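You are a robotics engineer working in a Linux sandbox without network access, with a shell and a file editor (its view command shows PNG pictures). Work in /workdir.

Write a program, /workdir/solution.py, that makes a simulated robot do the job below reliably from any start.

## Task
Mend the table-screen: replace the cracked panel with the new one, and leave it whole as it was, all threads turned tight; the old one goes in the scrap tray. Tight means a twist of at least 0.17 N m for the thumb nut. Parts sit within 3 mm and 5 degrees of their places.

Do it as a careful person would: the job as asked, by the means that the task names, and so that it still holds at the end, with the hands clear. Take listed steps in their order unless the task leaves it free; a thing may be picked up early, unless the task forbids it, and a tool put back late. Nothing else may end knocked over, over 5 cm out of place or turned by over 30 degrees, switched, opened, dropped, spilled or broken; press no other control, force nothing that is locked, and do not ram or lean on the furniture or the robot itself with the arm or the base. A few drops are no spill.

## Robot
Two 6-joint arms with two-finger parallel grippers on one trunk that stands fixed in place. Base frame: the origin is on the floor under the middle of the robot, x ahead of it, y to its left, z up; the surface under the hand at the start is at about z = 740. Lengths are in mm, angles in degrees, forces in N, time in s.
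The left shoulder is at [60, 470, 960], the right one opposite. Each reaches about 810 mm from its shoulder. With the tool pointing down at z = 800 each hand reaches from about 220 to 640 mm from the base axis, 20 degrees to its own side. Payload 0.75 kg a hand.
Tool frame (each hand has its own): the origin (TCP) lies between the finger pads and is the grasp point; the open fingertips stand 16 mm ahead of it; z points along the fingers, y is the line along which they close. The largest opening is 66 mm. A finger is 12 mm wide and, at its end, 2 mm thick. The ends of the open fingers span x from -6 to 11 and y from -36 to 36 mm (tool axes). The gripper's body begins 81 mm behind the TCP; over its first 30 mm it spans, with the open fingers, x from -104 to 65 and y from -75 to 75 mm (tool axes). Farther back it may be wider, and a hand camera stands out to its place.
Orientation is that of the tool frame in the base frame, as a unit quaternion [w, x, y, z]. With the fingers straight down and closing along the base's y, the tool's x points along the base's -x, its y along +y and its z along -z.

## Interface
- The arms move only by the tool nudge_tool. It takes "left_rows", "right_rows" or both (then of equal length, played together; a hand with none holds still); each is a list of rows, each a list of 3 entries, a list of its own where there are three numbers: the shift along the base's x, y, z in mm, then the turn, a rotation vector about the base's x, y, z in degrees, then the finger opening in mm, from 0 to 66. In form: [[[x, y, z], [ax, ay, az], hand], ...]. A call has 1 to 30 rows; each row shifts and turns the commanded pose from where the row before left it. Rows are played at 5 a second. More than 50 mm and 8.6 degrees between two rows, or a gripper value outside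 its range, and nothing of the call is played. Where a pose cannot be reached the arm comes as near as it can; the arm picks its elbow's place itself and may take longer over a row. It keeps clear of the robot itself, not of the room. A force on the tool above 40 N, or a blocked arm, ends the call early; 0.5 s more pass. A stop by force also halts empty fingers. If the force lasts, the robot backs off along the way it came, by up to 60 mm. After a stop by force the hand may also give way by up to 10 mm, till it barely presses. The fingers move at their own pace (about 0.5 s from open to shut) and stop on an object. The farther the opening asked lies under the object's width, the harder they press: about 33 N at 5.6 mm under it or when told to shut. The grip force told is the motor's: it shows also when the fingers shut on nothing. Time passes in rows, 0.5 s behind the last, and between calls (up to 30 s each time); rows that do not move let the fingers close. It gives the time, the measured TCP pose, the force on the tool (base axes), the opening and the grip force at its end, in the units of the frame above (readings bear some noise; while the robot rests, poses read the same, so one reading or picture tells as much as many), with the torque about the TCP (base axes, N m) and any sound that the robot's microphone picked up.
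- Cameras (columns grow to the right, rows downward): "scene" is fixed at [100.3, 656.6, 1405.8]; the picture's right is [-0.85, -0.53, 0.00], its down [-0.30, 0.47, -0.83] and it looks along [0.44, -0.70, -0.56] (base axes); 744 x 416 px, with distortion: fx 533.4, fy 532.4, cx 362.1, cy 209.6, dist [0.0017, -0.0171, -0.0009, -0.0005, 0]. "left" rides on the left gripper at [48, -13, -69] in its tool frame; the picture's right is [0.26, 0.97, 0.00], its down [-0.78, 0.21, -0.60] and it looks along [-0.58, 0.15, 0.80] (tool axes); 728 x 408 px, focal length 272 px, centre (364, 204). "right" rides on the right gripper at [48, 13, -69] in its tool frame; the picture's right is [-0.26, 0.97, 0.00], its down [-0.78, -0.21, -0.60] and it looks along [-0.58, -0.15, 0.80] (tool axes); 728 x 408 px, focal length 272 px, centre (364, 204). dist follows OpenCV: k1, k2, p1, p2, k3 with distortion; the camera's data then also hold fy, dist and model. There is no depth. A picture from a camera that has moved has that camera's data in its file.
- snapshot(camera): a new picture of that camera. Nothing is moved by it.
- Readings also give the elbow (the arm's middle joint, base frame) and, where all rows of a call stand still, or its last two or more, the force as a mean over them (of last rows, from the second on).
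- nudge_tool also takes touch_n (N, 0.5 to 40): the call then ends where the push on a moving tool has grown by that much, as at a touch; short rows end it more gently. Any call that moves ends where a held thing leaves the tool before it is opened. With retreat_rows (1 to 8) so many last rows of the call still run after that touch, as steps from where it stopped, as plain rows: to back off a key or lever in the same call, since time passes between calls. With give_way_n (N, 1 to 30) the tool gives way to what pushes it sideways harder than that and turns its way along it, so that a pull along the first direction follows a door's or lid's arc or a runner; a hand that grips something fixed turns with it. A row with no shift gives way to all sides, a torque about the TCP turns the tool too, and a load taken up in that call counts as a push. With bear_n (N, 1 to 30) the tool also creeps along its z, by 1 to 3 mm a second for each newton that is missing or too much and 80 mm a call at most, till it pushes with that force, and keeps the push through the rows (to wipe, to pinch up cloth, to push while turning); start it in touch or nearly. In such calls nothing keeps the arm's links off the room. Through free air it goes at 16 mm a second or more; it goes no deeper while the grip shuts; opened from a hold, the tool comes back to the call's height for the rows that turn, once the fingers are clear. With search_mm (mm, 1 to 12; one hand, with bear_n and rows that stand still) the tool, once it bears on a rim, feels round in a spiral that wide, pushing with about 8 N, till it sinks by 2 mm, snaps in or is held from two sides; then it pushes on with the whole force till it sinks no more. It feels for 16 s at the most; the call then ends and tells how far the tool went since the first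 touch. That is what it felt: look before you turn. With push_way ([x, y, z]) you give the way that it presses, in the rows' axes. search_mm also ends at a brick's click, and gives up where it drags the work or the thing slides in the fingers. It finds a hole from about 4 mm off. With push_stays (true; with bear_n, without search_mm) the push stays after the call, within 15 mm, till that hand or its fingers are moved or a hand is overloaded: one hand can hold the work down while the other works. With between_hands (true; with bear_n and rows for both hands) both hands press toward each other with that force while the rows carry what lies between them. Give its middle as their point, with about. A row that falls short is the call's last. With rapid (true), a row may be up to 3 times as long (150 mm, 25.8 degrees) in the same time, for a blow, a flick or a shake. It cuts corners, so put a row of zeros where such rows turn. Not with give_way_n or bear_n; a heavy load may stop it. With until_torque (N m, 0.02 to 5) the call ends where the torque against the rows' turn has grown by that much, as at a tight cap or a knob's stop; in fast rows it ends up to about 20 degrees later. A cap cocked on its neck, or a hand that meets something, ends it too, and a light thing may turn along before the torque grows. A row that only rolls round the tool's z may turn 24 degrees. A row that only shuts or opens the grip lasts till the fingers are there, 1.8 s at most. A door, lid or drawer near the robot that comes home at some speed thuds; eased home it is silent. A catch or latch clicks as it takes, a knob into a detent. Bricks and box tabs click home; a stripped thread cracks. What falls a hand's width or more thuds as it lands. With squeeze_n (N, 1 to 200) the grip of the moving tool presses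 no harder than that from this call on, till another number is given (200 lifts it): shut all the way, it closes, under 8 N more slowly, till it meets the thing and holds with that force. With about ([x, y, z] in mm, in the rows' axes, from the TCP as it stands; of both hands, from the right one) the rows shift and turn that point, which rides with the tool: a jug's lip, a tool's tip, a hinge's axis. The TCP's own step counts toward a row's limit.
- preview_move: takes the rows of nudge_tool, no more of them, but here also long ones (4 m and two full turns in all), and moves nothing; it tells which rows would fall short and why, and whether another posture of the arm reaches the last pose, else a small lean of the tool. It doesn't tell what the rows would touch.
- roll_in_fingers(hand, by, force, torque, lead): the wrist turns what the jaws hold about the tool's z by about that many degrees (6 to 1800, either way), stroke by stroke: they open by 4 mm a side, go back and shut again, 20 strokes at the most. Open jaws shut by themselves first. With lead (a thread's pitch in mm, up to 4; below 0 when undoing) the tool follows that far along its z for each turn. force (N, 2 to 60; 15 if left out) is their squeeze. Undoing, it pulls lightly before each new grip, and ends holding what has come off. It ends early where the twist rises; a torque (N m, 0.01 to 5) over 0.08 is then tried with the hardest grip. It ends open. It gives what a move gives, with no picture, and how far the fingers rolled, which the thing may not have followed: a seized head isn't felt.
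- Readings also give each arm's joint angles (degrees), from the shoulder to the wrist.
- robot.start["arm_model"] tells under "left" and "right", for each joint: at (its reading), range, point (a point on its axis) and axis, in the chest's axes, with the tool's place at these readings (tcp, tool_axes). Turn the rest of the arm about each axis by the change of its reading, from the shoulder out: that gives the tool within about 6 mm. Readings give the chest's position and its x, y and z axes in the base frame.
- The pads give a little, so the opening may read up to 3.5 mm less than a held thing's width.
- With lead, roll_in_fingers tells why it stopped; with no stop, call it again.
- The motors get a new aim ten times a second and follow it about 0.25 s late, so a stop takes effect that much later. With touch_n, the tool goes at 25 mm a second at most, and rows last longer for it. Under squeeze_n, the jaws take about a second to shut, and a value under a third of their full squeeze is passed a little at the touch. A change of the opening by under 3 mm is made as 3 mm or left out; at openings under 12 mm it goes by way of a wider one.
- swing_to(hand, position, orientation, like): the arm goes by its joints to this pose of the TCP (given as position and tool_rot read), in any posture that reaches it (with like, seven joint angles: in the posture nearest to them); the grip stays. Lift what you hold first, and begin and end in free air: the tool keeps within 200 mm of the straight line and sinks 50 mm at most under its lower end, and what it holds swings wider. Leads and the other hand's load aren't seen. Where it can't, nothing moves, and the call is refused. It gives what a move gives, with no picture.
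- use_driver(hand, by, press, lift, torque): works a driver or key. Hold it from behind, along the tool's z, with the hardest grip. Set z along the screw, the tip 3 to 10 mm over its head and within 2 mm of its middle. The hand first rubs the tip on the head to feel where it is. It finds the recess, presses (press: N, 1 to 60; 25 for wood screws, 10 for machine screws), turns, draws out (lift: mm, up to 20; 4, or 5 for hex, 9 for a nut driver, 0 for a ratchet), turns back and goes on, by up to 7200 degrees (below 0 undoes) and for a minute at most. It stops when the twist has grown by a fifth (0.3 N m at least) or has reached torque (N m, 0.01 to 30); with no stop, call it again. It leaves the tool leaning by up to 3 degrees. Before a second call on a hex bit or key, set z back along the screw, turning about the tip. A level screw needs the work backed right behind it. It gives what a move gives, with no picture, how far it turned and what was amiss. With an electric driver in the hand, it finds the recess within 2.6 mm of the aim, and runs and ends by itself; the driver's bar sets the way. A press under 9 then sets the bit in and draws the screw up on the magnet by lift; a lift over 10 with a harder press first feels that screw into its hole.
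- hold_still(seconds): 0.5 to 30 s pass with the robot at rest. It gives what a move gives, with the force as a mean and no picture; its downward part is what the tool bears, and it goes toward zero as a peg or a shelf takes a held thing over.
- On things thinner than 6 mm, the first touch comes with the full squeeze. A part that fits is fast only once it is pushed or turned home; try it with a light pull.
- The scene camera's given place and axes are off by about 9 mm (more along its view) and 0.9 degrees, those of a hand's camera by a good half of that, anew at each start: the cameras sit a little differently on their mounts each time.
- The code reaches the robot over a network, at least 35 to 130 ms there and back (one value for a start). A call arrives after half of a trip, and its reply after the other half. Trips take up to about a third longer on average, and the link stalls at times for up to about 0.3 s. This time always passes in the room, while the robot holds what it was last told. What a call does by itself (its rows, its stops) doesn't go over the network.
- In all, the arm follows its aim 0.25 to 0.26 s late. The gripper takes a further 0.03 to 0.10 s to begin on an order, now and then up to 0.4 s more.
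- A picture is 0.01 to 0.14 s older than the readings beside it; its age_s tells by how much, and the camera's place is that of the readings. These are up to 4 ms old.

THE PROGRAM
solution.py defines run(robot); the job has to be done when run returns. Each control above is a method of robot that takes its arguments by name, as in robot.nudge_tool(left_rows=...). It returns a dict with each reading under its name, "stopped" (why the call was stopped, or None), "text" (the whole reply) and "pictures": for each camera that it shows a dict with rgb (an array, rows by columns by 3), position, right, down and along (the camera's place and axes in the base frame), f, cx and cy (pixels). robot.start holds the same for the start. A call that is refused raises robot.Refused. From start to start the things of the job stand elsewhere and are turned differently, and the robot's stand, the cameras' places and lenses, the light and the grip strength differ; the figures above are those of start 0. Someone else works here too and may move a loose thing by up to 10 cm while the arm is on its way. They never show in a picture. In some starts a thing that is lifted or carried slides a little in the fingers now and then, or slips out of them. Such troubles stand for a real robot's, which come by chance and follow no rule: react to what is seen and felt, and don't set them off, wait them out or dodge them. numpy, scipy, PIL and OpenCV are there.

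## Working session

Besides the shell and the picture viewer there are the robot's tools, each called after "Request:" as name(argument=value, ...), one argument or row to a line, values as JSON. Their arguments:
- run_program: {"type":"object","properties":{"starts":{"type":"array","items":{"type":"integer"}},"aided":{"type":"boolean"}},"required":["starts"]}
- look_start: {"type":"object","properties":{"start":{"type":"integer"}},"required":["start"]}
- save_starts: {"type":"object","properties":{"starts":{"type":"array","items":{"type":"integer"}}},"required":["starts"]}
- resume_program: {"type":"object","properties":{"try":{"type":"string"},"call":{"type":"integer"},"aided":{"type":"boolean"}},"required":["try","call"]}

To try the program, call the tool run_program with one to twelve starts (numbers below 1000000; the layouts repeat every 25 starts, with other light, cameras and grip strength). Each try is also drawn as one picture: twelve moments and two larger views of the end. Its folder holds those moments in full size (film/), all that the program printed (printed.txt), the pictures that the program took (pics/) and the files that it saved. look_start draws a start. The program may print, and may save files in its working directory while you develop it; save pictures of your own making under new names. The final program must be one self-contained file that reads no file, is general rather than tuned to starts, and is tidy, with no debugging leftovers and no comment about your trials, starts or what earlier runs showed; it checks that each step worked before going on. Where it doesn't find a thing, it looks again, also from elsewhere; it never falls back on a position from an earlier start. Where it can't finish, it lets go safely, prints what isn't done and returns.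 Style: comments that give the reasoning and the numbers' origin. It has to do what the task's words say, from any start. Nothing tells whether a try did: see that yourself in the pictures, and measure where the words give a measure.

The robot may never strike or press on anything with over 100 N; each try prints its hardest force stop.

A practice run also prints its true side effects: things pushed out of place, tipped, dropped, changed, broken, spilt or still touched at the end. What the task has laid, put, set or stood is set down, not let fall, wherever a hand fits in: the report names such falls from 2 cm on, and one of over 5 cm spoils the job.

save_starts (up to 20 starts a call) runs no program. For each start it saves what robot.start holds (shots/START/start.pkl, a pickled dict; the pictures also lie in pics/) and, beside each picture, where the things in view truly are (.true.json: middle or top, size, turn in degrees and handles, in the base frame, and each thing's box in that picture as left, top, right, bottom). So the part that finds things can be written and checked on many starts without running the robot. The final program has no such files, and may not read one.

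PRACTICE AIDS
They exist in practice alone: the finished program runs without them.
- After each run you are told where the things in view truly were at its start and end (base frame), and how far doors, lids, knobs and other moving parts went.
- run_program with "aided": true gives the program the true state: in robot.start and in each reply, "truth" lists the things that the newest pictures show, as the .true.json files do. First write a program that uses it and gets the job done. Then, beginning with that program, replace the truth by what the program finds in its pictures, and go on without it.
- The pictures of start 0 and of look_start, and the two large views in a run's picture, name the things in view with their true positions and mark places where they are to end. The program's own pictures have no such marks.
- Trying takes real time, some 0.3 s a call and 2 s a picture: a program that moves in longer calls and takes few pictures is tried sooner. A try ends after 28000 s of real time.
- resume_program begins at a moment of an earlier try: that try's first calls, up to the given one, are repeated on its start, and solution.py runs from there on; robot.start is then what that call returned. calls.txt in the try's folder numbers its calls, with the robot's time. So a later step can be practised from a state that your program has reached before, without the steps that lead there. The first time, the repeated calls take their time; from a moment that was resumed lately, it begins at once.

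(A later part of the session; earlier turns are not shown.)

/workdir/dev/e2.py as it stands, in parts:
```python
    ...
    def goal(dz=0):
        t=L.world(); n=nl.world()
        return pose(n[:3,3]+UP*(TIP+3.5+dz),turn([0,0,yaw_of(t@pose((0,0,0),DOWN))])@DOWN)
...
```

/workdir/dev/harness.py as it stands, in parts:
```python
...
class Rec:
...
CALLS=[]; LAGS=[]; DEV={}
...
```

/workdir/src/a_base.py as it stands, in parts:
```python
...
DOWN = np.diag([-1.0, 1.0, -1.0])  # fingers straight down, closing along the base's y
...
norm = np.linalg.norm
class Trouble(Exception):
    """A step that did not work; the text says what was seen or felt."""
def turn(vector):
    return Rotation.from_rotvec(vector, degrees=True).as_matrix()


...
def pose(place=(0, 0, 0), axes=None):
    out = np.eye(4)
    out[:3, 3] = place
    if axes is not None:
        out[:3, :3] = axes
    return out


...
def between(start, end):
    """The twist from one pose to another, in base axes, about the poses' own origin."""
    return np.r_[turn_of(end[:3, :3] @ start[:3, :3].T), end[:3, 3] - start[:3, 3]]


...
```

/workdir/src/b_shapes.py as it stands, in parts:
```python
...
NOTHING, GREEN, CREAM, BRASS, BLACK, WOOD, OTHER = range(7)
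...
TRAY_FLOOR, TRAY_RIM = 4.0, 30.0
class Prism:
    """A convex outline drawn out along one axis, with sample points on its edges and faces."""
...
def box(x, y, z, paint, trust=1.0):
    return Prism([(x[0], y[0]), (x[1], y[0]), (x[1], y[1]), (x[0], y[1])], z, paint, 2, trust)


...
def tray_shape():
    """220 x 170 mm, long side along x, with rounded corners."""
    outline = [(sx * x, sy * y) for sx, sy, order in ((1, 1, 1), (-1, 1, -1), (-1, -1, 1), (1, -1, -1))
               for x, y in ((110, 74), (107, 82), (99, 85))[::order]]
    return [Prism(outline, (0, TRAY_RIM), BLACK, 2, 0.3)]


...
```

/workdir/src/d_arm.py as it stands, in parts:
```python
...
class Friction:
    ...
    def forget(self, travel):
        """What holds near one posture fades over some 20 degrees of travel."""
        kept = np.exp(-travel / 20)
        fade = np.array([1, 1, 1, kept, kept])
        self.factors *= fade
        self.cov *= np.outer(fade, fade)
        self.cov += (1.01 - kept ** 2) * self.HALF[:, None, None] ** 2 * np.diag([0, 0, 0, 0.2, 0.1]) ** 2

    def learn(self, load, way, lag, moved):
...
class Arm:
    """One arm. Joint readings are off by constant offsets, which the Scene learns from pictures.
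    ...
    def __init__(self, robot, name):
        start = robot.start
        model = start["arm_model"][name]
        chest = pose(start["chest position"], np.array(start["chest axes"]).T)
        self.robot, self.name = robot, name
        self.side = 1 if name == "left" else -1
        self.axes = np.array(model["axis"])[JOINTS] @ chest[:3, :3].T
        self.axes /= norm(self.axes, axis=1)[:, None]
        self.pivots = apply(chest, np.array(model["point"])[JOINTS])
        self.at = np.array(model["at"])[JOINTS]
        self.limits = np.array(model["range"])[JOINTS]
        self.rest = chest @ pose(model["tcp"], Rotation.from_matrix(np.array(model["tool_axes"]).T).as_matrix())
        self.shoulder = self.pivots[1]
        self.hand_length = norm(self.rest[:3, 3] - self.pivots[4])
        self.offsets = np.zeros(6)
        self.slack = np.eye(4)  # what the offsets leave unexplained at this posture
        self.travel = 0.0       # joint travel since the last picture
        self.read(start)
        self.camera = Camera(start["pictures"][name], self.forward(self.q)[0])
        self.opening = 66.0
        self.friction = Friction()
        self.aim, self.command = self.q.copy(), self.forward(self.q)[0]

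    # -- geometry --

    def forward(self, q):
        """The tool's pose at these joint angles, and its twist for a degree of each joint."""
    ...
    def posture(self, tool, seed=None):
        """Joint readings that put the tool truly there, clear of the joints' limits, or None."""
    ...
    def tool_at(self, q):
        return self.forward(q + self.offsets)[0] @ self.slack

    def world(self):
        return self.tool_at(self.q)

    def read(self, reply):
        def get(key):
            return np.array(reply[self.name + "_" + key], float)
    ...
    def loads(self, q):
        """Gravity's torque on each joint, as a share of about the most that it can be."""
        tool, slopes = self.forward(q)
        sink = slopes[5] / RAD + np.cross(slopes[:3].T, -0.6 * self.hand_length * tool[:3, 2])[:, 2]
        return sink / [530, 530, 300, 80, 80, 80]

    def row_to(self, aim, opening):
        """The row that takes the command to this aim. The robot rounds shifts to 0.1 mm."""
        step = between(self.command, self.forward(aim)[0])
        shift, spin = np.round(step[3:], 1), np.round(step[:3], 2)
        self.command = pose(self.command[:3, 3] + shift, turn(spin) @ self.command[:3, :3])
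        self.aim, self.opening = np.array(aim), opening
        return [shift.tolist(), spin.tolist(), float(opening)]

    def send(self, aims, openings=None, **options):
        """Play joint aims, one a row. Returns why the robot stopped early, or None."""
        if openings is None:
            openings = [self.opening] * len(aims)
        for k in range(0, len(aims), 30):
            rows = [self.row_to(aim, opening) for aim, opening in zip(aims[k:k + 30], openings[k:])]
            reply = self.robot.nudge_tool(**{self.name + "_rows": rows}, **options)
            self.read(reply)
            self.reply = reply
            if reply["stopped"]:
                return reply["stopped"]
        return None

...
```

```bash
cd /workdir; cat src/e_scene.py; cat dev/harness.py dev/build.sh dev/lib.py dev/findtest.py
```

```text
# ---------------------------------------------------------------------------------------------
# What is where: one Kalman filter over both arms' errors and the poses of all things
# ---------------------------------------------------------------------------------------------
# How far the joints' readings are off (the wrist's most), and what a constant offset leaves
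# unexplained at the tool from one posture to the next. Both were measured with the cameras.
OFFSET_DOUBT = [1.5, 1.2, 1.5, 3.5, 3.0, 3.5]
SLACK_DOUBT = [0.3, 0.3, 0.25, 0.9, 0.9, 0.9]
SURE = 0.6  # things that are in place show 0.7 to 1.0 of their outline, misplaced ones under 0.5


def on_table(shift, yaw):
    """Doubt about a thing that stands upright on the table."""
    return [0.1, 0.1, yaw, shift, shift, 0.3]


class Thing:
    """A rigid thing. Its pose is kept in the frame of what bears it: table, hand or stand."""

    def __init__(self, name, shape):
        self.name, self.shape = name, shape
        self.parent, self.pose = None, None

    def world(self):
        return self.pose if self.parent is None else self.parent.world() @ self.pose

    def rides_on(self, other):
        return self is other or (isinstance(self.parent, Thing) and self.parent.rides_on(other))


class Scene:
    def __init__(self, robot, arms, things):
        self.robot, self.arms, self.things = robot, arms, things
        self.slot = {arm: 12 * k for k, arm in enumerate(arms)}
        self.slot.update({thing: 12 * len(arms) + 6 * k for k, thing in enumerate(things)})
        self.cov = np.diag(np.square((OFFSET_DOUBT + SLACK_DOUBT) * len(arms) + [1.0] * 6 * len(things)))
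        self.random = np.random.default_rng(0)
        self.cells = np.stack(np.meshgrid(np.arange(150, 700, 10.0), np.arange(-700, 800, 10.0), TABLE,
                                          indexing="ij"), -1)[:, :, 0]
        self.bare = np.zeros(self.cells.shape[:2], np.float32)  # where bare table has been seen

    def group(self, thing):
        """The thing, and all that rides on it."""
        return [thing] + [other for other in self.things if other is not thing and other.rides_on(thing)]

    def put(self, thing, parent, where, doubt):
        """Start a thing's pose anew, in its parent's frame."""
        block = slice(self.slot[thing], self.slot[thing] + 6)
        self.cov[block], self.cov[:, block] = 0, 0
        thing.parent, thing.pose = parent, where
        self.loosen(thing, doubt)

    def hand_over(self, thing, parent, doubt):
        where = thing.world()
        self.put(thing, parent, where if parent is None else inv(parent.world()) @ where, doubt)

    def loosen(self, thing, doubt):
        """A thing may have moved by about so much, in its own axes."""
        block = slice(self.slot[thing], self.slot[thing] + 6)
        self.cov[block, block] += np.diag(np.square(doubt))

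    def age(self):
        """The farther an arm has moved, the less its last picture says about its slack."""
        for arm in self.arms:
            kept = np.exp(-arm.travel / 40)
            block = slice(self.slot[arm] + 6, self.slot[arm] + 12)
            self.cov[block] *= kept
            self.cov[:, block] *= kept
            self.cov[block, block] += (1 - kept ** 2) * np.diag(np.square(SLACK_DOUBT))
            arm.slack = twisted(np.eye(4), kept * between(np.eye(4), arm.slack))
            arm.travel = 0.0

    def sway(self, frame):
        """The twist (base frame) of an arm's tool or a thing for each entry of the state."""
        if frame is None:
            return np.zeros((6, len(self.cov)))
        at, where = self.slot[frame], frame.world()
        if isinstance(frame, Thing):
            out = self.sway(frame.parent)
            out[:, at:at + 6] = carry(where)
        else:
            out = self.sway(None)
            tool, slopes = frame.forward(frame.q + frame.offsets)
            out[:, at:at + 6] = carry(pose(tool[:3, 3])) @ slopes
            out[:, at + 6:at + 12] = carry(where)
        return out

    def state(self):
        return ([(arm.offsets, arm.slack) for arm in self.arms], [thing.pose for thing in self.things])

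    def set_state(self, state, change):
        for arm, (offsets, slack) in zip(self.arms, state[0]):
            at = self.slot[arm]
            arm.offsets, arm.slack = offsets + change[at:at + 6], twisted(slack, change[at + 6:at + 12])
        for thing, where in zip(self.things, state[1]):
            at = self.slot[thing]
            thing.pose = None if where is None else twisted(where, change[at:at + 6])

    def shoot(self, arm):
        picture = self.robot.snapshot(camera=arm.name)["pictures"][arm.name]
        return Shot(arm.camera, picture["rgb"], arm.width)

    def outline(self, arm, shot, things):
        """The outline of these things in the picture, and for each of its points the thing."""
        eye = inv(arm.world() @ arm.camera.mount)
        owners, solids = [], []
        for thing in self.things:
            if thing.pose is not None:
                frame = eye @ thing.world()
                owners += [thing] * len(thing.shape)
                solids += [(prism, frame) for prism in thing.shape]
        wanted = [k for k, thing in enumerate(owners) if thing in things and solids[k][0].trust]
        for other in self.arms:
            if other is not arm:
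                solids += [(prism, eye @ other.world()) for prism in gripper_shape(round(other.width))]
        outline = Outline(shot, solids, wanted)
        return outline, np.array([things.index(owners[k]) for k in outline.solid], int)

    def relative(self, arm, thing):
        """The thing's twist as the arm's camera sees it, for each entry of the state."""
        return carry(inv(arm.world() @ arm.camera.mount)) @ (self.sway(thing) - self.sway(arm))

    def seek(self, arm, shot, thing, things, near):
        """The change of state that lays a thing's outline best on its paint, within the doubt."""
        outline, _ = self.outline(arm, shot, [other for other in things if other.rides_on(thing)])
        if len(outline.points) < 5:
            return np.zeros(len(self.cov))
        pick = np.linspace(0, len(outline.points) - 1, min(120, len(outline.points))).astype(int)
        points, normals, paints = outline.points[pick], outline.normals[pick], outline.paint[pick]
        weight = (outline.sign * outline.weight)[pick] / outline.weight[pick].sum()
        middle = pose(points.mean(0))
        view = carry(inv(middle)) @ self.relative(arm, thing)
        doubt = view @ self.cov @ view.T + 1e-6 * np.eye(6)
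        slope = arm.camera.slope(points, normals) @ carry(middle)
        best, spread = np.zeros(6), 1.5 * doubt
        if near:
            # The thing lies on its paint already; just its depth and its turn are still open.
            spread = inv(inv(spread) + np.diag(1 / np.array([8, 8, 8, 12, 12, 30.0]) ** 2))
        for _ in range(6):
            # Candidates are drawn closer and closer round the best, on less and less blur.
            blur = np.sqrt(np.mean(((slope @ spread) * slope).sum(1)))
            if blur < 1.2:
                break
            twists = self.random.multivariate_normal(best, spread, 2500)
            moved = np.einsum("kij,nj->kni", turn(twists[:, :3]), points - middle[:3, 3])
            pixels = arm.camera.pixel(moved + middle[:3, 3] + twists[:, None, 3:])
            score = -0.004 * ((twists @ inv(doubt)) * twists).sum(1)
            width = np.clip(blur / 6, 1.0, 4.0)
            for paint in np.unique(paints):
                soft, these = cv2.GaussianBlur(shot.paint[paint], (0, 0), width), paints == paint
                at, way = pixels[:, these], (1.5 + width) * normals[these]
                score += (sample(soft, at - way) - sample(soft, at + way)) * shot.free(at, 0) @ weight[these]
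            top = twists[np.argsort(-score)[:25]]
            best, spread = top[:3].mean(0), 0.7 * np.cov(top.T) + 0.05 * spread
        return self.cov @ view.T @ np.linalg.solve(doubt, best)

    def fit(self, arm, shot, things, near=False):
        """Fit the things' outlines to a picture. Returns the share of them that it bears out.

        Under SURE, nothing is changed.
        """
        self.age()
        start, change = self.state(), np.zeros(len(self.cov))
        for thing in things:
            if not any(thing is not other and thing.rides_on(other) for other in things):
                change += self.seek(arm, shot, thing, things, near)
                self.set_state(start, change)
        known = inv(self.cov)
        for reach in (6, 4, 2.5, 2, 2):
            outline, owner = self.outline(arm, shot, things)
            if not len(owner):
                break
            way, found = shot.find_edges(outline, reach)
            slope = arm.camera.slope(outline.points, outline.normals)
            rows = np.zeros((len(way), len(change)))
            for k, thing in enumerate(things):
                rows[owner == k] = slope[owner == k] @ self.relative(arm, thing)
            step = np.zeros(len(change))
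            for _ in range(3):
                # Edges are found to 0.2 px, but errors of the shapes are common to many points,
                # so each counts as 0.7 px; and points far off the fit count less and less.
                miss = way - rows @ step
                trust = found * outline.weight / 0.7 ** 2 / (1 + (3 * miss / reach) ** 2)
                gained = rows.T @ (rows * trust[:, None])
                step = np.linalg.solve(known + gained, rows.T @ (trust * way) - known @ change)
            change += step
            self.set_state(start, change)
        self.shares = {thing: 0.0 for thing in things}
        self.seen = {thing: 0.0 for thing in things}
        share = 0.0
        if len(owner):
            borne = outline.weight * found * (np.abs(way - rows @ step) < 1.2)
            # Less than about 25 px of outline says too little to call a thing found.
            for k, thing in enumerate(things):
                self.seen[thing] = outline.weight[owner == k].sum()
                self.shares[thing] = borne[owner == k].sum() / max(self.seen[thing], 5)
            share = borne.sum() / max(outline.weight.sum(), 5)
        self.surprise = np.sqrt(change @ known @ change)
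        if share > SURE:
            self.cov = inv(known + gained)
            self.cov = (self.cov + self.cov.T) / 2
        else:
            self.set_state(start, 0 * change)
        return share

    def look(self, arm, *things):
        """Take a picture and fit these things, with all that rides on them. True if they fit."""
        self.shot = self.shoot(arm)
        return self.fit(arm, self.shot, [other for thing in things for other in self.group(thing)]) > SURE

    def covered(self, arm, shot, things):
        """The pixels behind the hand's own fingers, the other gripper or one of these things."""
        eye, mask = inv(arm.world() @ arm.camera.mount), shot.mask.copy()
        for prism, frame in self.solids(things, [other for other in self.arms if other is not arm]):
            corners = apply(eye @ frame, prism.corners)
            if corners[:, 2].min() > 5:
                cv2.fillConvexPoly(mask, cv2.convexHull(np.int32(arm.camera.pixel(corners))), 1)
        return cv2.dilate(mask, np.ones((5, 5), np.uint8))

    def note_table(self, arm, shot):
        """Enter into the map where the picture shows bare table, and where something else."""
        points = apply(inv(arm.world() @ arm.camera.mount), self.cells)
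        pixels = arm.camera.pixel(points)
        seen = shot.free(pixels) & (points[..., 2] > 20) & (norm(points, axis=2) < 650)
        seen &= sample(self.covered(arm, shot, self.things), pixels) == 0
        # The median wipes out specks of paint, which are up to 8 mm wide.
        wood = cv2.medianBlur(np.uint8(255 * shot.paint[WOOD]), 13) / 255
        self.bare[seen] = sample(wood, pixels)[seen]

    def find(self, arm, shot, thing, rest, places, yaws):
        """Try a thing at all these places and turns on the table, and fit it at the best of them.

        Rest is its pose as it lies or stands at the origin. True if it is found.
        """
        before = thing.parent, thing.pose, self.cov.copy()
        thing.parent, thing.pose = None, rest
        group = self.group(thing)
        patches = [(prism.paint, *prism.patches(self.random), frame)
                   for prism, frame in self.solids(group) if prism.trust]
        points = np.concatenate([apply(frame, at) for _, at, _, frame in patches])
        areas = np.concatenate([area @ frame[:3, :3].T for _, _, area, frame in patches])
        paints = np.concatenate([[paint] * len(at) for paint, at, _, _ in patches])
        # A pixel counts for its own paint, and against where it has none of the group's paints.
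        alien = 1 - np.max([shot.paint[paint] for paint in set(paints)], 0)
        free = 1 - self.covered(arm, shot, [other for other in self.things if other not in group])
        maps = np.zeros((OTHER,) + free.shape, np.float32)
        for paint in set(paints):
            maps[paint, 1:-1, 1:-1] = (cv2.GaussianBlur(shot.paint[paint] - alien, (0, 0), 2) * free)[1:-1, 1:-1]
        eye = inv(arm.world() @ arm.camera.mount)
        origins, scores = apply(eye, places), []
        for yaw in yaws:
            axes = eye[:3, :3] @ turn(UP * yaw)
            at = np.float32(origins[:, None] + points @ axes.T)
            size = np.maximum(-(at * (areas @ axes.T)).sum(2), 0) / np.maximum(at[..., 2], 50) ** 3
            pixels = np.int32(np.clip(arm.camera.pixel(at) + 0.5, 0, arm.camera.size - 1))
            scores.append((maps[paints, pixels[..., 1], pixels[..., 0]] * size).sum(1))
        best_yaw, best_place = np.unravel_index(np.argmax(scores), np.shape(scores))
        self.put(thing, None, upright(*places[best_place], yaws[best_yaw]) @ rest, [0.01] * 6)
        block = slice(self.slot[thing], self.slot[thing] + 6)
        axes = carry(pose(axes=rest[:3, :3].T))
        self.cov[block, block] += axes @ np.diag(np.square(on_table(30, 10 if len(yaws) > 1 else 0))) @ axes.T
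        if np.max(scores) * arm.camera.f ** 2 > 40 and self.fit(arm, shot, group, near=True) > SURE:
            return True
        thing.parent, thing.pose, self.cov = before
        return False

    def solids(self, things, arms=()):
        """All prisms of these things and grippers, each with its pose."""
        out = [(prism, thing.world()) for thing in things if thing.pose is not None for prism in thing.shape]
        return out + [(prism, arm.world()) for arm in arms for prism in gripper_shape(round(arm.width))]


def clearance(moving, fixed):
    """About the least gap between two sets of solids; below 0 where they meet."""
    least = np.inf
    for prism, frame in moving:
        for other, other_frame in fixed:
            relative = inv(other_frame) @ frame
            if other.gap(apply(relative, prism.middle)) - prism.radius < least:
                least = min(least, other.gap(apply(relative, prism.points)).min(),
                            prism.gap(apply(inv(relative), other.points)).min())
    return least


# ---- development harness ----
import pickle, time, os, sys
np.set_printoptions(precision=2,suppress=True,linewidth=220)
class Rec:
    def __init__(s,robot,n=0): s.r=robot; s.start=robot.start; s.Refused=robot.Refused; s.n=n; s.time=robot.start.get('time',0); s.truth=robot.start.get('truth')
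    def __getattr__(s,name):
        if name.startswith('_') or name=='r': raise AttributeError(name)
        def call(**k):
            s.n+=1; r=getattr(s.r,name)(**k); s.time=r.get('time',s.time); s.last=r
            if r.get('truth'): s.truth=r['truth']
            CALLS.append((s.n,name,{a:b for a,b in k.items()},{a:b for a,b in r.items() if a not in('pictures','text','truth')},[l for l in r['text'].split('\n') if not l.startswith(('left','right','time:','chest'))]))
            return r
        return call
    def __getstate__(s): return dict(n=s.n,time=s.time)
    def __setstate__(s,d): s.__dict__.update(d)
CALLS=[]; LAGS=[]; DEV={}
def log(*a): print(f"[{DEV['rec'].n} {DEV['rec'].time:.0f}s]",*a)
def short(M): return f"({M[0,3]:.1f},{M[1,3]:.1f},{M[2,3]:.1f}|{' '.join('%.1f'%v for v in turn_of(M[:3,:3]))})"
def truth(name):
    t=DEV['rec'].truth or []; t=t if isinstance(t,list) else t['things']
    return [(x['centre'],x.get('yaw'),x.get('tilt')) for x in t if x['name']==name and 'centre' in x]
def overlay(scene,arm,shot,things,text=''):
    im=np.uint8(shot.rgb).copy(); o,own=scene.outline(arm,shot,things)
    if len(own):
        way,found=shot.find_edges(o,2)
        for p,w,f in zip(o.pixels,way,found): cv2.circle(im,tuple(np.int32(p*16)),14,(0,0,255) if f and abs(w)<1.2 else (255,0,0),-1,cv2.LINE_AA,4)
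    cv2.putText(im,text,(4,400),0,.42,(255,255,0),1,cv2.LINE_AA); return im
_fit=Scene.fit
def fit_logged(self,arm,shot,things,*a,**k):
    n=DEV['rec'].n; DEV['k']=DEV.get('k',0)+1; tag=f"{n:04d}_{DEV['k']%100:02d}{arm.name[0]}"
    if DEV.get('dump',True):
        keep=self.__dict__.pop('shot',None)
        pickle.dump((self,self.arms.index(arm),[self.things.index(t) for t in things],cv2.imencode('.png',np.uint8(shot.rgb))[1]),open(f'L{tag}.pkl','wb'))
        self.shot=keep
    t=time.process_time(); sh=_fit(self,arm,shot,things,*a,**k)
    txt='%.2f '%sh+' '.join(f"{t.name}:{v:.2f}/{self.seen[t]:.0f}" for t,v in self.shares.items())
    if DEV.get('verbose',True): log('  fit',arm.name[0],txt,f's{self.surprise:.1f}',*[f'{t.name}{short(t.pose)}' for t in things[:DEV.get('nshow',2)]])
    cv2.imwrite(f'L{tag}.jpg',overlay(self,arm,shot,things,tag+' '+txt)[...,::-1],[1,88]); return sh
Scene.fit=fit_logged
_follow=Arm.follow
def follow_logged(self,path,*a,**k):
    _follow(self,path,*a,**k)
    LAGS.append((DEV['rec'].n,self.name,DEV.get('mode'),*self.note,between(self.tool_at(path[-1]),self.world())))
    if DEV.get('moves'): log('  move',self.name[0],len(path),'miss',between(self.tool_at(path[-1]),self.world()),'e',self.note[3]-self.q)
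Arm.follow=follow_logged
def finish(): pickle.dump((CALLS,LAGS),open('calls.pkl','wb'))
def checkpoint(obj,name):
    sc=getattr(obj,'scene',obj); keep=sc.__dict__.pop('shot',None)
    pickle.dump(obj,open(f'ck_{name}.pkl','wb')); sc.shot=keep; log('CHECKPOINT',name)
def restore(robot,path):
    class U(pickle.Unpickler):
        def find_class(s,m,n): return globals()[n] if n in globals() and not m.startswith(('numpy','scipy','builtins')) else super().find_class(m,n)
    obj=U(open(path,'rb')).load(); rec=getattr(obj,'scene',obj).robot
    if robot is not None: rec.r=robot; rec.start=robot.start; rec.Refused=robot.Refused; rec.truth=robot.start.get('truth')
    DEV['rec']=rec; return obj
def register():
    import types
    m=sys.modules['solmod']=types.ModuleType('solmod')
    for n,c in list(globals().items()):
        if isinstance(c,type) and c.__module__==__name__: c.__module__='solmod'; setattr(m,n,c)
def run(robot):
    register()
    try: exp(robot)
    finally: finish()
#!/bin/bash
# dev build: library + harness + experiment
cd /workdir; cat src/*.py dev/harness.py $1 > solution.py; python3 -m py_compile solution.py
import sys,glob,pickle,types
exec(''.join(open(f).read() for f in sorted(glob.glob('/workdir/src/*.py')))+open('/workdir/dev/harness.py').read(),globals())
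class Fake:
    def __init__(s,n): s.start=pickle.load(open(f'/workdir/shots/{n}/start.pkl','rb')); s.Refused=Exception
exec(open('/workdir/dev/lib.py').read())
import json
Scene.fit=_fit
def grid(x,y,s): return np.array([(a,b,TABLE) for a in np.arange(*x,s) for b in np.arange(*y,s)])
for n in range(25):
    r=Fake(n); T={}
    for f in glob.glob(f'shots/{n}/pics/*.true.json'):
        j=json.load(open(f)); T.update({t['name']:t for t in (j if isinstance(j,list) else j['things']) if 'centre' in t})
    arms=[Arm(r,h) for h in('left','right')]
    stand,rail,nl,nr,old,new,tray=th=Thing('stand',stand_shape()),Thing('rail',rail_shape()),Thing('nutL',nut_shape()),Thing('nutR',nut_shape()),Thing('old',panel_shape()),Thing('new',panel_shape()),Thing('tray',tray_shape())
    sc=Scene(r,arms,list(th))
    sc.put(rail,stand,pose((0,0,POST_TOP)),[.1]*6); sc.put(old,stand,pose((0,0,BASE_TOP)),[.1]*6)
    sc.put(nl,stand,pose((0,88,RAIL_TOP)),[.1]*6); sc.put(nr,stand,pose((0,-88,RAIL_TOP)),[.1]*6)
    out=[n]; t0=time.time(); shots={}
    def err(t,name,per=180): return '(%.0f %.0f %.0f)'%(*(t.pose[:2,3]-T[name]['centre'][:2]),wrap(yaw_of(t.pose)-T[name]['yaw']-90,per))
    for A in arms:
        rgb=r.start['pictures'][A.name]['rgb']; A.camera.calibrate([(rgb,A.width)]); s=shots[A]=Shot(A.camera,rgb,A.width)
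        if stand.pose is None: ok=sc.find(A,s,stand,np.eye(4),grid((280,640),(-300,330),15),np.arange(-45,46,9))
        else: ok=sc.fit(A,s,sc.group(stand))>SURE
        out+=[A.name[0],ok and err(stand,'table screen stand')]
    L,R=arms; x0=stand.pose[0,3]
    ok=sc.find(L,shots[L],new,pose((0,0,8)),grid((220,x0+100),(-400,600),10),np.arange(0,180,7.5)); out+=['new',ok and err(new,'new panel'),'%.2f'%sc.shares.get(new,-1)]
    ok=sc.find(R,shots[R],tray,np.eye(4),grid((220,x0+100),(-500,500),15),np.arange(0,180,10)); out+=['tray',ok and err(tray,'scrap tray'),'%.2f'%sc.shares.get(tray,-1)]
    print(*out,'%.1fs'%(time.time()-t0))
```

View /workdir/start0/pics/000_scene.png

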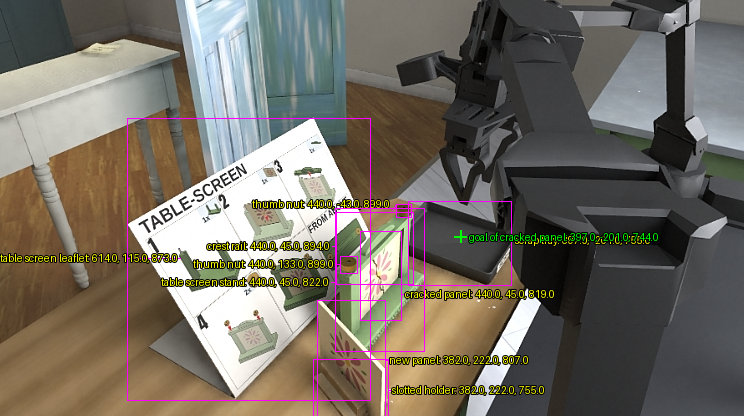

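```bash
cd /workdir; cat dev/grid.py; cat dev/e2.py dev/e1.py; ls shots/4/pics; python3 - <<'E'
import json,glob,pickle
for n in range(25):
    s=pickle.load(open(f'shots/{n}/start.pkl','rb'))
    print(n,s['left_position'],s['right_position'],s['left_joint angles'],s['right_joint angles'])
j=json.load(open('shots/4/pics/000_scene.true.json'))
for t in (j if isinstance(j,list) else j['things']): print(t)
print(s['arm_model']['left'])
E
```

```text
import sys,numpy as np
from PIL import Image,ImageDraw
out=sys.argv[1]; nc=int(sys.argv[2]); fs=sys.argv[3:]
ims=[Image.open(f).convert('RGB') for f in fs]
w,h=max(i.width for i in ims),max(i.height for i in ims)
G=Image.new('RGB',(w*nc,h*((len(ims)+nc-1)//nc)))
for k,i in enumerate(ims):
    ImageDraw.Draw(i).text((4,4),fs[k].split('/')[-1],fill=(255,255,0))
    G.paste(i,((k%nc)*w,(k//nc)*h))
G.save(out)
def exp(robot):
    sc=restore(robot,'/workdir/runs/009_start0/ck_atnut.pkl'); L,R=sc.arms; stand,rail,nl,nr,old=ALL=sc.things
    DEV['dump']=False; DEV['verbose']=False
    def goal(dz=0):
        t=L.world(); n=nl.world()
        return pose(n[:3,3]+UP*(TIP+3.5+dz),turn([0,0,yaw_of(t@pose((0,0,0),DOWN))])@DOWN)
    L.grip(34); L.roll(-168-L.aim[5])
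    for k in range(14):
        L.settle(goal(),1.0,2)
        L.grip(0,200 if k==0 else 10,1); a=between(goal(),L.world())[3:]
        L.roll(168-L.aim[5]); b=between(goal(),L.world())[3:]; w,s,t=L.width,L.squeeze,L.twist
        L.grip(34,None,1); L.roll(50-L.aim[5]); sc.loosen(stand,on_table(2,2)); sc.loosen(nl,[.3,.3,0,.2,.2,1]); sh=sc.look(L,*ALL)
        log(k,'nut',short(nl.pose),truth('thumb nut')[0],a,b,w,s,round(t,3),CALLS[-4][4][:2])
        L.roll(-168-L.aim[5])
def exp(robot):
    robot=DEV['rec']=Rec(robot); DEV['moves']=1
    L,R=Arm(robot,'left'),Arm(robot,'right')
    stand,rail,nl,nr,old=Thing('stand',stand_shape()),Thing('rail',rail_shape()),Thing('nutL',nut_shape()),Thing('nutR',nut_shape()),Thing('old',panel_shape())
    sc=Scene(robot,[L,R],[stand,rail,nl,nr,old]); c=truth('table screen stand')[0][0]
    sc.put(stand,None,upright(c[0],c[1],740,0),on_table(5,2))
    sc.put(rail,stand,pose((0,0,POST_TOP)),[.1,.1,.2,.4,.4,.1]); sc.put(old,stand,pose((0,0,BASE_TOP)),[.1,.2,.2,.3,.3,.3])
    sc.put(nl,stand,pose((0,88,RAIL_TOP)),[.1]*6); sc.put(nr,stand,pose((0,-88,RAIL_TOP)),[.1]*6)
    for a in(L,R):
        log(a.name,'cal',a.camera.calibrate([(robot.start['pictures'][a.name]['rgb'],a.width)]),between(a.camera.told,a.camera.mount))
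        sc.fit(a,Shot(a.camera,robot.start['pictures'][a.name]['rgb'],a.width),[stand,rail,nl,nr,old])
    q0=R.q.copy(); R.swing(pose((250,-330,1060),DOWN)); log('swing',R.aim-R.q,R.q-q0,R.reply['stopped'])
    q0=L.q.copy(); L.swing(pose((300,c[1]+140,1020),DOWN)); log('swing',L.aim-L.q,L.q-q0)
    print(robot.preview_move(left_rows=[[[900,0,0],[0,0,0],66]])['text'])
    ALL=(stand,rail,nl,nr,old)
    sc.look(L,*ALL)
    L.go(pose((360,c[1]+40,960),turn([0,-20,0])@turn([0,0,-30])@DOWN)); sc.look(L,*ALL)
    goal=lambda z,yaw=0:stand.world()@pose((0,88,RAIL_TOP+z),turn([0,0,yaw])@DOWN)
    L.go(goal(55),40); sc.look(L,*ALL); log('offs',L.offsets)
    L.line(goal(36),50); log('settle',L.settle(goal(36))); sc.look(L,*ALL)
    L.line(goal(TIP+4),30); log('settle',L.settle(goal(TIP+4))); sc.look(L,*ALL); log('settle',L.settle(goal(TIP+4)))
    checkpoint(sc,'atnut')
    L.grip(34); L.roll(-160-L.aim[5]); log(short(inv(goal(TIP+4))@L.world()),L.q)
    for k in range(4):
        L.grip(0,200); log('shut',L.width,L.squeeze,L.twist,between(goal(TIP+4),L.world())[3:])
        if k==0:
            for j in range(5): L.roll(3); log('  ',L.aim[5]-L.q[5],L.twist)
        L.roll(165-L.aim[5]); log('turned',L.width,L.squeeze,L.twist,between(goal(TIP+4),L.world())[3:])
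        L.grip(34); L.roll(50-L.aim[5]); sc.loosen(stand,on_table(2,2)); sc.loosen(nl,[0,0,0,0,0,1]); sc.look(L,*ALL); log('nut z',nl.pose[2,3],truth('thumb nut'),between(goal(TIP+4),L.world())[3:])
        L.roll(-160-L.aim[5])
000_left.json
000_left.png
000_left.true.json
000_right.json
000_right.png
000_right.true.json
000_scene.json
000_scene.png
000_scene.true.json
0 [263.6, 119.6, 1095.2] [339.6, -95.0, 1033.8] [59.8, 10.3, 0.0, 70.0, 0.0, 100.5, 59.6] [53.3, 23.0, 0.0, 63.1, 0.0, 94.9, 53.0]
1 [367.2, 199.1, 1034.7] [280.9, -66.5, 1069.4] [41.4, 10.5, 0.0, 81.4, 0.0, 89.0, 41.2] [61.2, 21.9, 0.0, 57.9, 0.2, 100.9, 60.9]
2 [305.5, 177.7, 1080.1] [282.0, -58.3, 1074.3] [50.0, 5.1, 0.0, 79.8, 0.1, 96.0, 49.8] [61.6, 24.4, 0.0, 53.0, 0.0, 103.6, 61.3]
3 [346.5, 63.9, 1033.7] [316.3, -156.3, 1034.7] [54.8, 30.7, 0.0, 50.6, 0.0, 99.8, 54.5] [50.7, 9.5, 0.0, 82.7, 0.1, 88.7, 50.5]
4 [325.1, 263.0, 1093.5] [336.7, -102.9, 1033.7] [38.0, -3.7, 0.0, 88.0, 0.0, 96.4, 37.8] [53.0, 21.0, 0.0, 66.2, 0.0, 93.7, 52.7]
5 [309.6, 171.6, 1107.4] [276.0, -83.5, 1076.2] [50.1, 7.4, 0.0, 71.6, 0.0, 101.9, 49.9] [60.8, 18.2, 0.0, 62.3, 0.0, 100.4, 60.5]
6 [337.9, 102.5, 1033.8] [401.1, -294.2, 1035.2] [52.9, 21.3, 0.0, 65.7, 0.0, 94.0, 52.6] [27.3, 5.4, 0.0, 88.1, 0.0, 87.4, 27.1]
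7 [286.9, 207.9, 1129.5] [284.2, -50.5, 1059.7] [49.1, -0.4, 0.0, 77.2, 0.0, 104.1, 49.0] [61.9, 25.8, 0.0, 53.5, 0.0, 101.7, 61.6]
8 [361.2, 283.9, 1069.6] [343.0, -81.6, 1033.9] [31.7, -0.5, 0.0, 88.8, 0.0, 92.6, 31.6] [53.9, 26.0, 0.0, 58.2, -0.1, 96.7, 53.8]
9 [308.4, 173.3, 1073.2] [274.1, -90.0, 1090.5] [50.1, 6.0, 0.0, 80.1, 0.0, 94.8, 49.9] [60.6, 17.1, 0.0, 61.2, 0.0, 102.5, 60.3]
10 [318.1, 153.1, 1035.0] [365.8, -201.1, 1034.6] [50.8, 10.3, 0.0, 81.6, 0.1, 89.0, 50.7] [41.4, 10.0, 0.0, 82.0, 0.0, 89.0, 41.1]
11 [281.3, 215.0, 1124.3] [348.5, -56.0, 1033.4] [49.1, -2.4, 0.0, 80.5, 0.0, 102.7, 48.9] [55.1, 32.9, 0.0, 46.8, 0.0, 101.3, 54.9]
12 [340.3, 92.8, 1034.2] [313.1, -163.1, 1034.9] [53.4, 23.3, 0.0, 62.4, 0.1, 95.0, 53.0] [50.5, 8.1, 0.0, 84.6, 0.0, 88.3, 50.2]
13 [280.4, 65.4, 1076.7] [359.3, -211.9, 1034.8] [61.4, 22.8, 0.0, 55.1, 0.0, 103.1, 61.1] [40.7, 7.6, 0.0, 85.2, 0.0, 88.1, 40.5]
14 [365.1, 293.9, 1090.4] [286.4, -35.1, 1085.9] [30.0, -0.5, 0.0, 84.9, 0.0, 96.5, 29.9] [62.5, 33.1, 0.0, 36.0, 0.1, 111.9, 62.2]
15 [331.8, 119.7, 1034.1] [306.9, -175.1, 1074.3] [52.2, 17.4, 0.0, 71.6, 0.1, 91.9, 51.9] [50.1, 5.6, 0.0, 80.4, 0.0, 95.0, 49.8]
16 [265.2, 115.1, 1078.0] [305.4, -176.7, 1103.1] [59.9, 10.9, 0.0, 72.5, 0.1, 97.5, 59.7] [50.0, 5.9, 0.0, 74.5, 0.2, 100.6, 49.7]
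17 [329.4, 257.8, 1073.4] [348.1, -57.6, 1033.3] [38.3, -2.6, 0.0, 90.5, 0.0, 92.9, 38.2] [55.1, 32.3, 0.0, 47.8, 0.1, 100.9, 54.7]
18 [346.4, 233.5, 1056.8] [350.3, -38.1, 1033.4] [39.5, 2.9, 0.0, 87.1, 0.0, 90.9, 39.4] [56.1, 38.5, 0.0, 36.9, 0.0, 105.6, 55.7]
19 [335.6, 248.6, 1110.7] [346.4, -63.9, 1033.6] [38.7, 0.3, 0.0, 80.0, 0.2, 100.6, 38.6] [54.8, 30.4, 0.0, 51.0, 0.1, 99.5, 54.4]
20 [334.0, 114.3, 1034.4] [332.4, -117.8, 1034.3] [52.4, 18.6, 0.0, 69.7, 0.0, 92.6, 52.2] [52.2, 17.8, 0.0, 71.0, 0.1, 92.1, 51.9]
21 [301.2, 184.4, 1073.8] [284.2, -50.1, 1056.2] [49.8, 3.4, 0.0, 83.2, 0.1, 94.2, 49.6] [61.9, 25.6, 0.0, 54.5, 0.0, 100.8, 61.6]
22 [300.6, 186.8, 1086.5] [339.3, -95.6, 1033.9] [49.7, 3.2, 0.0, 81.1, -0.1, 96.6, 49.5] [53.3, 22.8, 0.0, 63.3, 0.1, 94.8, 52.9]
23 [343.0, 82.6, 1033.8] [301.0, -185.7, 1084.4] [53.9, 25.9, 0.0, 58.4, 0.0, 96.6, 53.6] [49.7, 3.2, 0.0, 81.4, 0.0, 96.0, 49.5]
24 [337.1, 105.2, 1034.2] [315.1, -158.7, 1034.9] [52.8, 20.6, 0.0, 66.7, 0.0, 93.5, 52.5] [50.7, 9.0, 0.0, 83.3, 0.0, 88.6, 50.4]
{'name': 'new panel', 'centre': [405.0, 278.0, 807.0], 'size': [161.0, 6.0, 118.0], 'yaw': -1.0, 'tilt': 0, 'foot_top_z': [748.0, 866.0], 'box': [299, 267, 400, 379]}
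{'name': 'crest rail', 'centre': [490.0, 95.0, 894.0], 'size': [208.0, 24.0, 29.0], 'yaw': -90.0, 'tilt': 0, 'foot_top_z': [880.0, 909.0], 'box': [324, 170, 409, 234]}
{'name': 'thumb nut', 'centre': [490.0, 183.0, 899.0], 'size': [25.0, 25.0, 15.0], 'yaw': -90.0, 'tilt': 0, 'foot_top_z': [892.0, 907.0], 'box': [328, 207, 345, 223]}
{'name': 'thumb nut', 'centre': [490.0, 7.0, 899.0], 'size': [25.0, 25.0, 15.0], 'yaw': -90.0, 'tilt': 0, 'foot_top_z': [892.0, 907.0], 'box': [391, 162, 406, 175]}
{'name': 'cracked panel', 'centre': [490.0, 95.0, 819.0], 'size': [161.0, 6.0, 118.0], 'yaw': -90.0, 'tilt': 0, 'foot_top_z': [760.0, 878.0], 'box': [349, 188, 396, 280]}
{'name': 'scrap tray', 'top': [421.0, -129.0, 744.0], 'size': [164.0, 214.0], 'yaw': -89.0}
{'name': 'scrap tray', 'centre': [421.0, -129.0, 755.0], 'size': [170.0, 220.0, 30.0], 'yaw': -89.0, 'tilt': 0, 'foot_top_z': [740.0, 770.0], 'box': [405, 178, 533, 262]}
{'name': 'slotted holder', 'centre': [405.0, 278.0, 755.0], 'size': [100.0, 70.0, 30.0], 'yaw': -1.0, 'tilt': 0, 'foot_top_z': [740.0, 770.0], 'box': [306, 330, 379, 388]}
{'name': 'table screen stand', 'centre': [490.0, 95.0, 822.0], 'size': [220.0, 84.0, 165.0], 'yaw': -90.0, 'tilt': 0, 'foot_top_z': [740.0, 905.0], 'box': [324, 165, 421, 298]}
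{'at': [52.75, 20.56, 0.01, 66.75, 0.05, 93.5, 52.47], 'range': [[-175.0, 175.0], [-104.0, 70.0], [0.0, 0.0], [2.0, 178.0], [-175.0, 175.0], [-105.0, 126.0], [-175.0, 175.0]], 'point': [[60.0, 470.0, -48.1], [60.0, 470.0, 0.0], [60.0, 470.0, 0.0], [157.5, 341.8, 260.0], [278.4, 182.7, 269.4], [338.9, 103.2, 274.1], [337.9, 104.3, 169.4]], 'axis': [[0.0, 0.0, -1.0], [0.796, 0.6053, 0.0], [0.0, 0.0, 0.0], [0.796, 0.6053, 0.0], [-0.6046, 0.7951, -0.047], [0.796, 0.6052, -0.0008], [0.0091, -0.0107, 0.9999]], 'slides': [False, False, False, False, False, False, False], 'tcp': [337.1, 105.3, 74.4], 'tool_axes': [[-1.0, 0.0042, 0.0084], [0.0043, 0.9999, 0.0107], [-0.0083, 0.0107, -0.9999]]}
```

```bash
cd /workdir; python3 dev/grid.py dev/g.png 2 shots/2/pics/000_left.png shots/3/pics/000_right.png shots/4/pics/000_left.png shots/4/pics/000_right.png
```

```text
(no output)
```

View /workdir/dev/g.png

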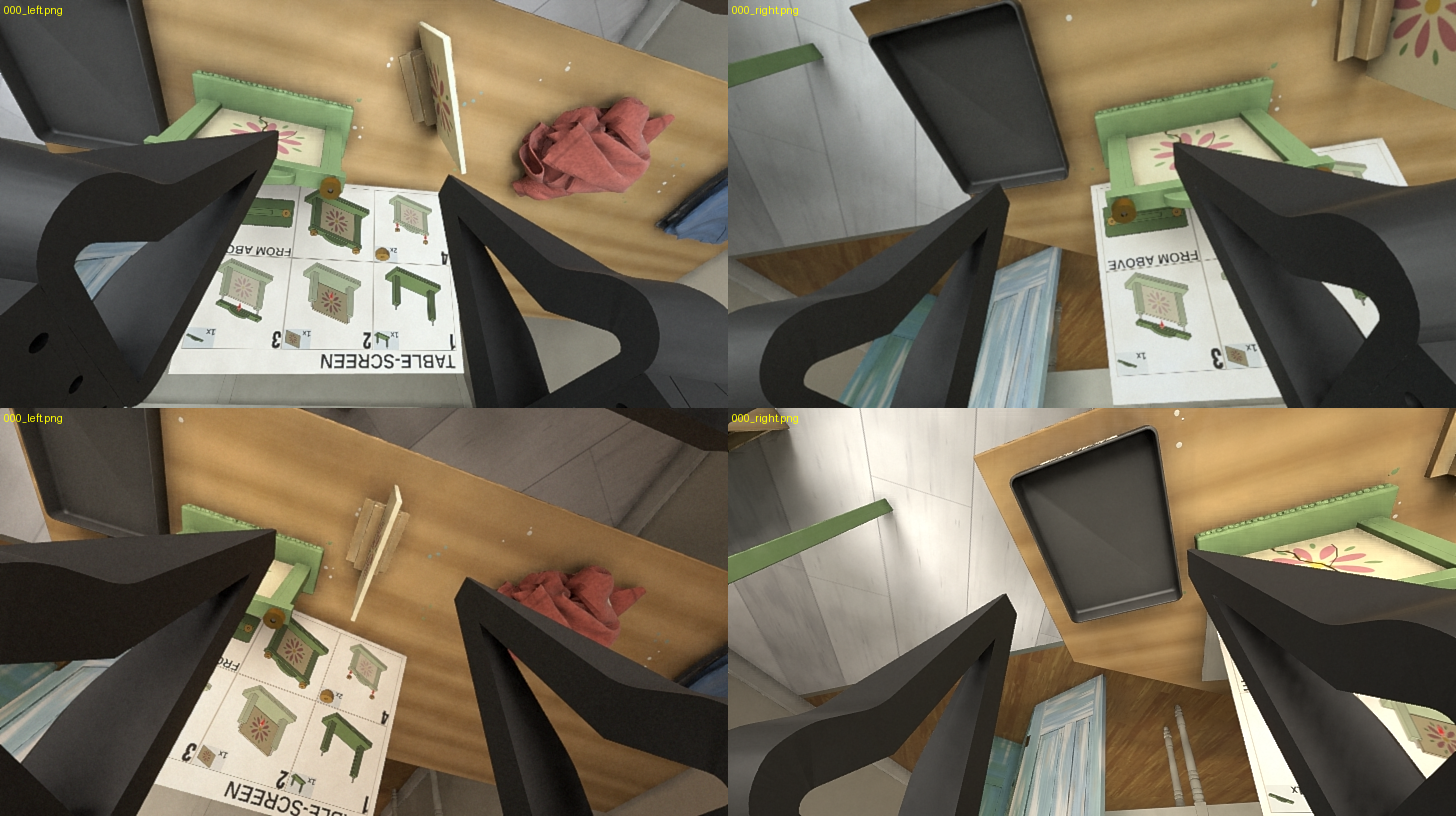

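```bash
cd /workdir; python3 - <<'E'
import re
p='src/d_arm.py'; s=open(p).read()
a=s.index('    def send(self'); 
s=s[:a]+'''    def send(self, aims, opening=None, **options):
        """Play joint aims, one a row. Returns why the robot stopped early, or None."""
        opening = self.opening if opening is None else opening
        for k in range(0, len(aims), 30):
            rows = [self.row_to(aim, opening) for aim in aims[k:k + 30]]
            reply = self.robot.nudge_tool(**{self.name + "_rows": rows}, **options)
            self.read(reply)
            if reply["stopped"]:
                self.known = False
                return reply["stopped"]
        return None

    def swing(self, q):
        """Go to these joint readings by swing_to, which makes the robot's aim known again."""
        told = self.forward(q)[0]
        quaternion = np.roll(Rotation.from_matrix(told[:3, :3]).as_quat(), 1)
        self.read(self.robot.swing_to(hand=self.name, position=told[:3, 3].tolist(),
                                      orientation=quaternion.tolist(), like=np.insert(q, 2, 0).tolist()))
        self.aim, self.command, self.known = np.array(q), told, True

    def follow(self, path, opening=None, learn=True):
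        """Go through these joint readings, one a row, and leave the joints at ease."""
        if not self.known:
            self.swing(self.q + self.friction.lag(self.loads(self.q), np.zeros(6)))
        before = self.q.copy()
        steps = np.diff([before] + list(path), axis=0)
        # A joint that has under 0.04 degrees to go (0.3 mm at the hand) is left alone.
        live = np.abs(np.array(path) - before).max(0) > 0.04
        way, aims = np.zeros(6), []
        for k, q in enumerate(path):
            ahead = steps[k:k + 2].sum(0)
            way = np.where(live & (np.abs(ahead) > 0.003), np.sign(ahead), way)
            lag = self.friction.lag(self.loads(q), way)
            if k == 0 and len(path) > 1:
                aims.append(before + lag)  # the first row only takes up the friction
            aims.append(q + lag)
        pull, load = aims[-1], self.loads(path[-1])
        aims += [pull, path[-1] + self.friction.lag(load, 0 * way)]
        # Rows may be 50 mm and 8.6 degrees long.
        fine, last = [], self.aim
        for aim in aims:
            step = between(self.forward(last)[0], self.forward(aim)[0])
            count = int(max(norm(step[:3]) / 8.2, norm(step[3:]) / 47)) + 1
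            fine += [last + (aim - last) * (k + 1) / count for k in range(count)]
            last = aim
        stopped = self.send(fine, opening)
        if stopped:
            raise Trouble(f"the {self.name} arm was stopped: {stopped}")
        self.friction.forget(norm(self.q - before))
        if learn:
            self.friction.learn(load, way, pull - self.q, self.q - before)

    @staticmethod
    def paced(count):
        """Fractions of the way for so many full rows, with a gentle start and end."""
        pace = np.array([1.0] if count <= 1 else [0.5] + [1.0] * (count - 1) + [0.5, 0.2])
        return np.cumsum(pace) / pace.sum()

    def trace(self, tools, opening=None, learn=True):
        """Take the tool through these poses, one a row."""
        path = [self.q]
        for tool in tools:
            path.append(self.posture(tool, path[-1]))
            if path[-1] is None or np.abs(path[-1] - path[-2]).max() > 60:
                raise Trouble(f"the {self.name} arm can't reach {np.round(tool[:3, 3])}")
        self.follow(path[1:], opening, learn)

    def line(self, goal, speed=100.0, opening=None, learn=True):
        """Move the tool in a straight line (speed in mm/s)."""
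        here = self.world()
        step = between(here, goal)
        count = int(np.ceil(5 * max(norm(step[3:]) / speed, norm(step[:3]) / 30)))
        self.trace([pose(here[:3, 3] + part * step[3:], turn(part * step[:3]) @ here[:3, :3])
                    for part in self.paced(count)], opening, learn)

    def joint_path(self, stops, speed=200.0):
        """Rows through these postures by the joints, which keeps them inside their limits."""
        path = [self.q]
        for q in stops:
            start = path[-1]
            step = between(self.tool_at(start), self.tool_at(q))
            rows = max(5 * norm(step[3:]) / speed, norm(step[:3]) / 7.5, np.abs(q - start).max() / 7.5)
            path += [start + (q - start) * part for part in self.paced(int(np.ceil(rows)))]
        return path[1:]

    def settle(self, goal, within=0.8, tries=3):
        """Correct till the tool is at the goal. Returns how far off it stays.

        A small move ends about 1 mm from its aim, by chance, so it is simply made again.
        """
        for k in range(tries + 1):
            miss = between(self.world(), goal)
            off = max(norm(miss[3:] * [1, 1, 0.6]), 1.2 * norm(miss[:3]))
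            if off < within or k == tries:
                return off
            self.line(goal, 30)

    def grip(self, opening, force=None):
        self.send([self.aim], opening, **({} if force is None else {"squeeze_n": force}))

    def roll(self, to, step=23.0, **options):
        """Turn the last joint alone, so that friction holds the rest of the arm where it is."""
        start, by = self.aim.copy(), to - self.aim[5]
        count = max(1, int(np.ceil(abs(by) / step)))
        return self.send([start + [0, 0, 0, 0, 0, by * (k + 1) / count] for k in range(count)], **options)

'''
s=s.replace('''        self.aim, self.command = self.q.copy(), self.forward(self.q)[0]
''','''        self.aim, self.command = self.q.copy(), self.forward(self.q)[0]
        self.known = False      # whether the aim is known: not at the start, nor after a stop
''')
open(p,'w').write(s)

p='src/b_shapes.py'; s=open(p).read()
s=s.replace('''    return [Prism(outline, (0, TRAY_RIM), BLACK, 2, 0.3)]
''','''    walls = [box((-110, 110), (side * 81, side * 85), (0, TRAY_RIM - 1), BLACK, 0) for side in (1, -1)]
    walls += [box((side * 106, side * 110), (-85, 85), (0, TRAY_RIM - 1), BLACK, 0) for side in (1, -1)]
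    return [Prism(outline, (0, TRAY_RIM), BLACK, 2, 0.3)] + walls
''').replace('''    walls = [box((-110, 110), (side * 81, side * 85), (0, TRAY_RIM - 1), BLACK, 0) for side in (1, -1)]
    walls += [box((side * 106, side * 110), (-85, 85), (0, TRAY_RIM - 1), BLACK, 0) for side in (1, -1)]''',
'''    walls = [box((-98, 98), (side * 81, side * 84.5), (1, TRAY_RIM - 0.5), BLACK, 0) for side in (1, -1)]
    walls += [box((side * 106, side * 109.5), (-73, 73), (1, TRAY_RIM - 0.5), BLACK, 0) for side in (1, -1)]''')
open(p,'w').write(s)

p='dev/harness.py'; s=open(p).read()
s=s.replace('''    LAGS.append((DEV['rec'].n,self.name,DEV.get('mode'),*self.note,between(self.tool_at(path[-1]),self.world())))
''','').replace(""",'e',self.note[3]-self.q)""",")")
open(p,'w').write(s)
E
cat > dev/e5.py <<'E'
def exp(robot):
    robot=DEV['rec']=Rec(robot); out=[]
    arms=[Arm(robot,'left'),Arm(robot,'right')]
    def snap(a):
        r=robot.snapshot(camera=a.name); out.append((a.name,a.q.copy(),a.width,cv2.imencode('.png',r['pictures'][a.name]['rgb'])[1],r.get('truth')))
    for a in arms:
        a.swing(a.posture(pose((260,a.side*260,1090),DOWN))); snap(a); a.grip(30); snap(a); a.grip(66)
    for a in arms:
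        a.follow(a.joint_path([a.posture(pose((380,a.side*120+40,1085),DOWN))])); snap(a)
        a.follow(a.joint_path([a.posture(pose((270,a.side*40+40,1060),turn([0,-15,0])@DOWN))])); snap(a)
        a.follow(a.joint_path([a.posture(pose((260,a.side*260,1090),DOWN))]))
    pickle.dump((robot.start,out),open('views.pkl','wb')); print([c[3]['stopped'] for c in CALLS if c[3].get('stopped')])
E
dev/build.sh dev/e5.py
```

```text
(no output)
```

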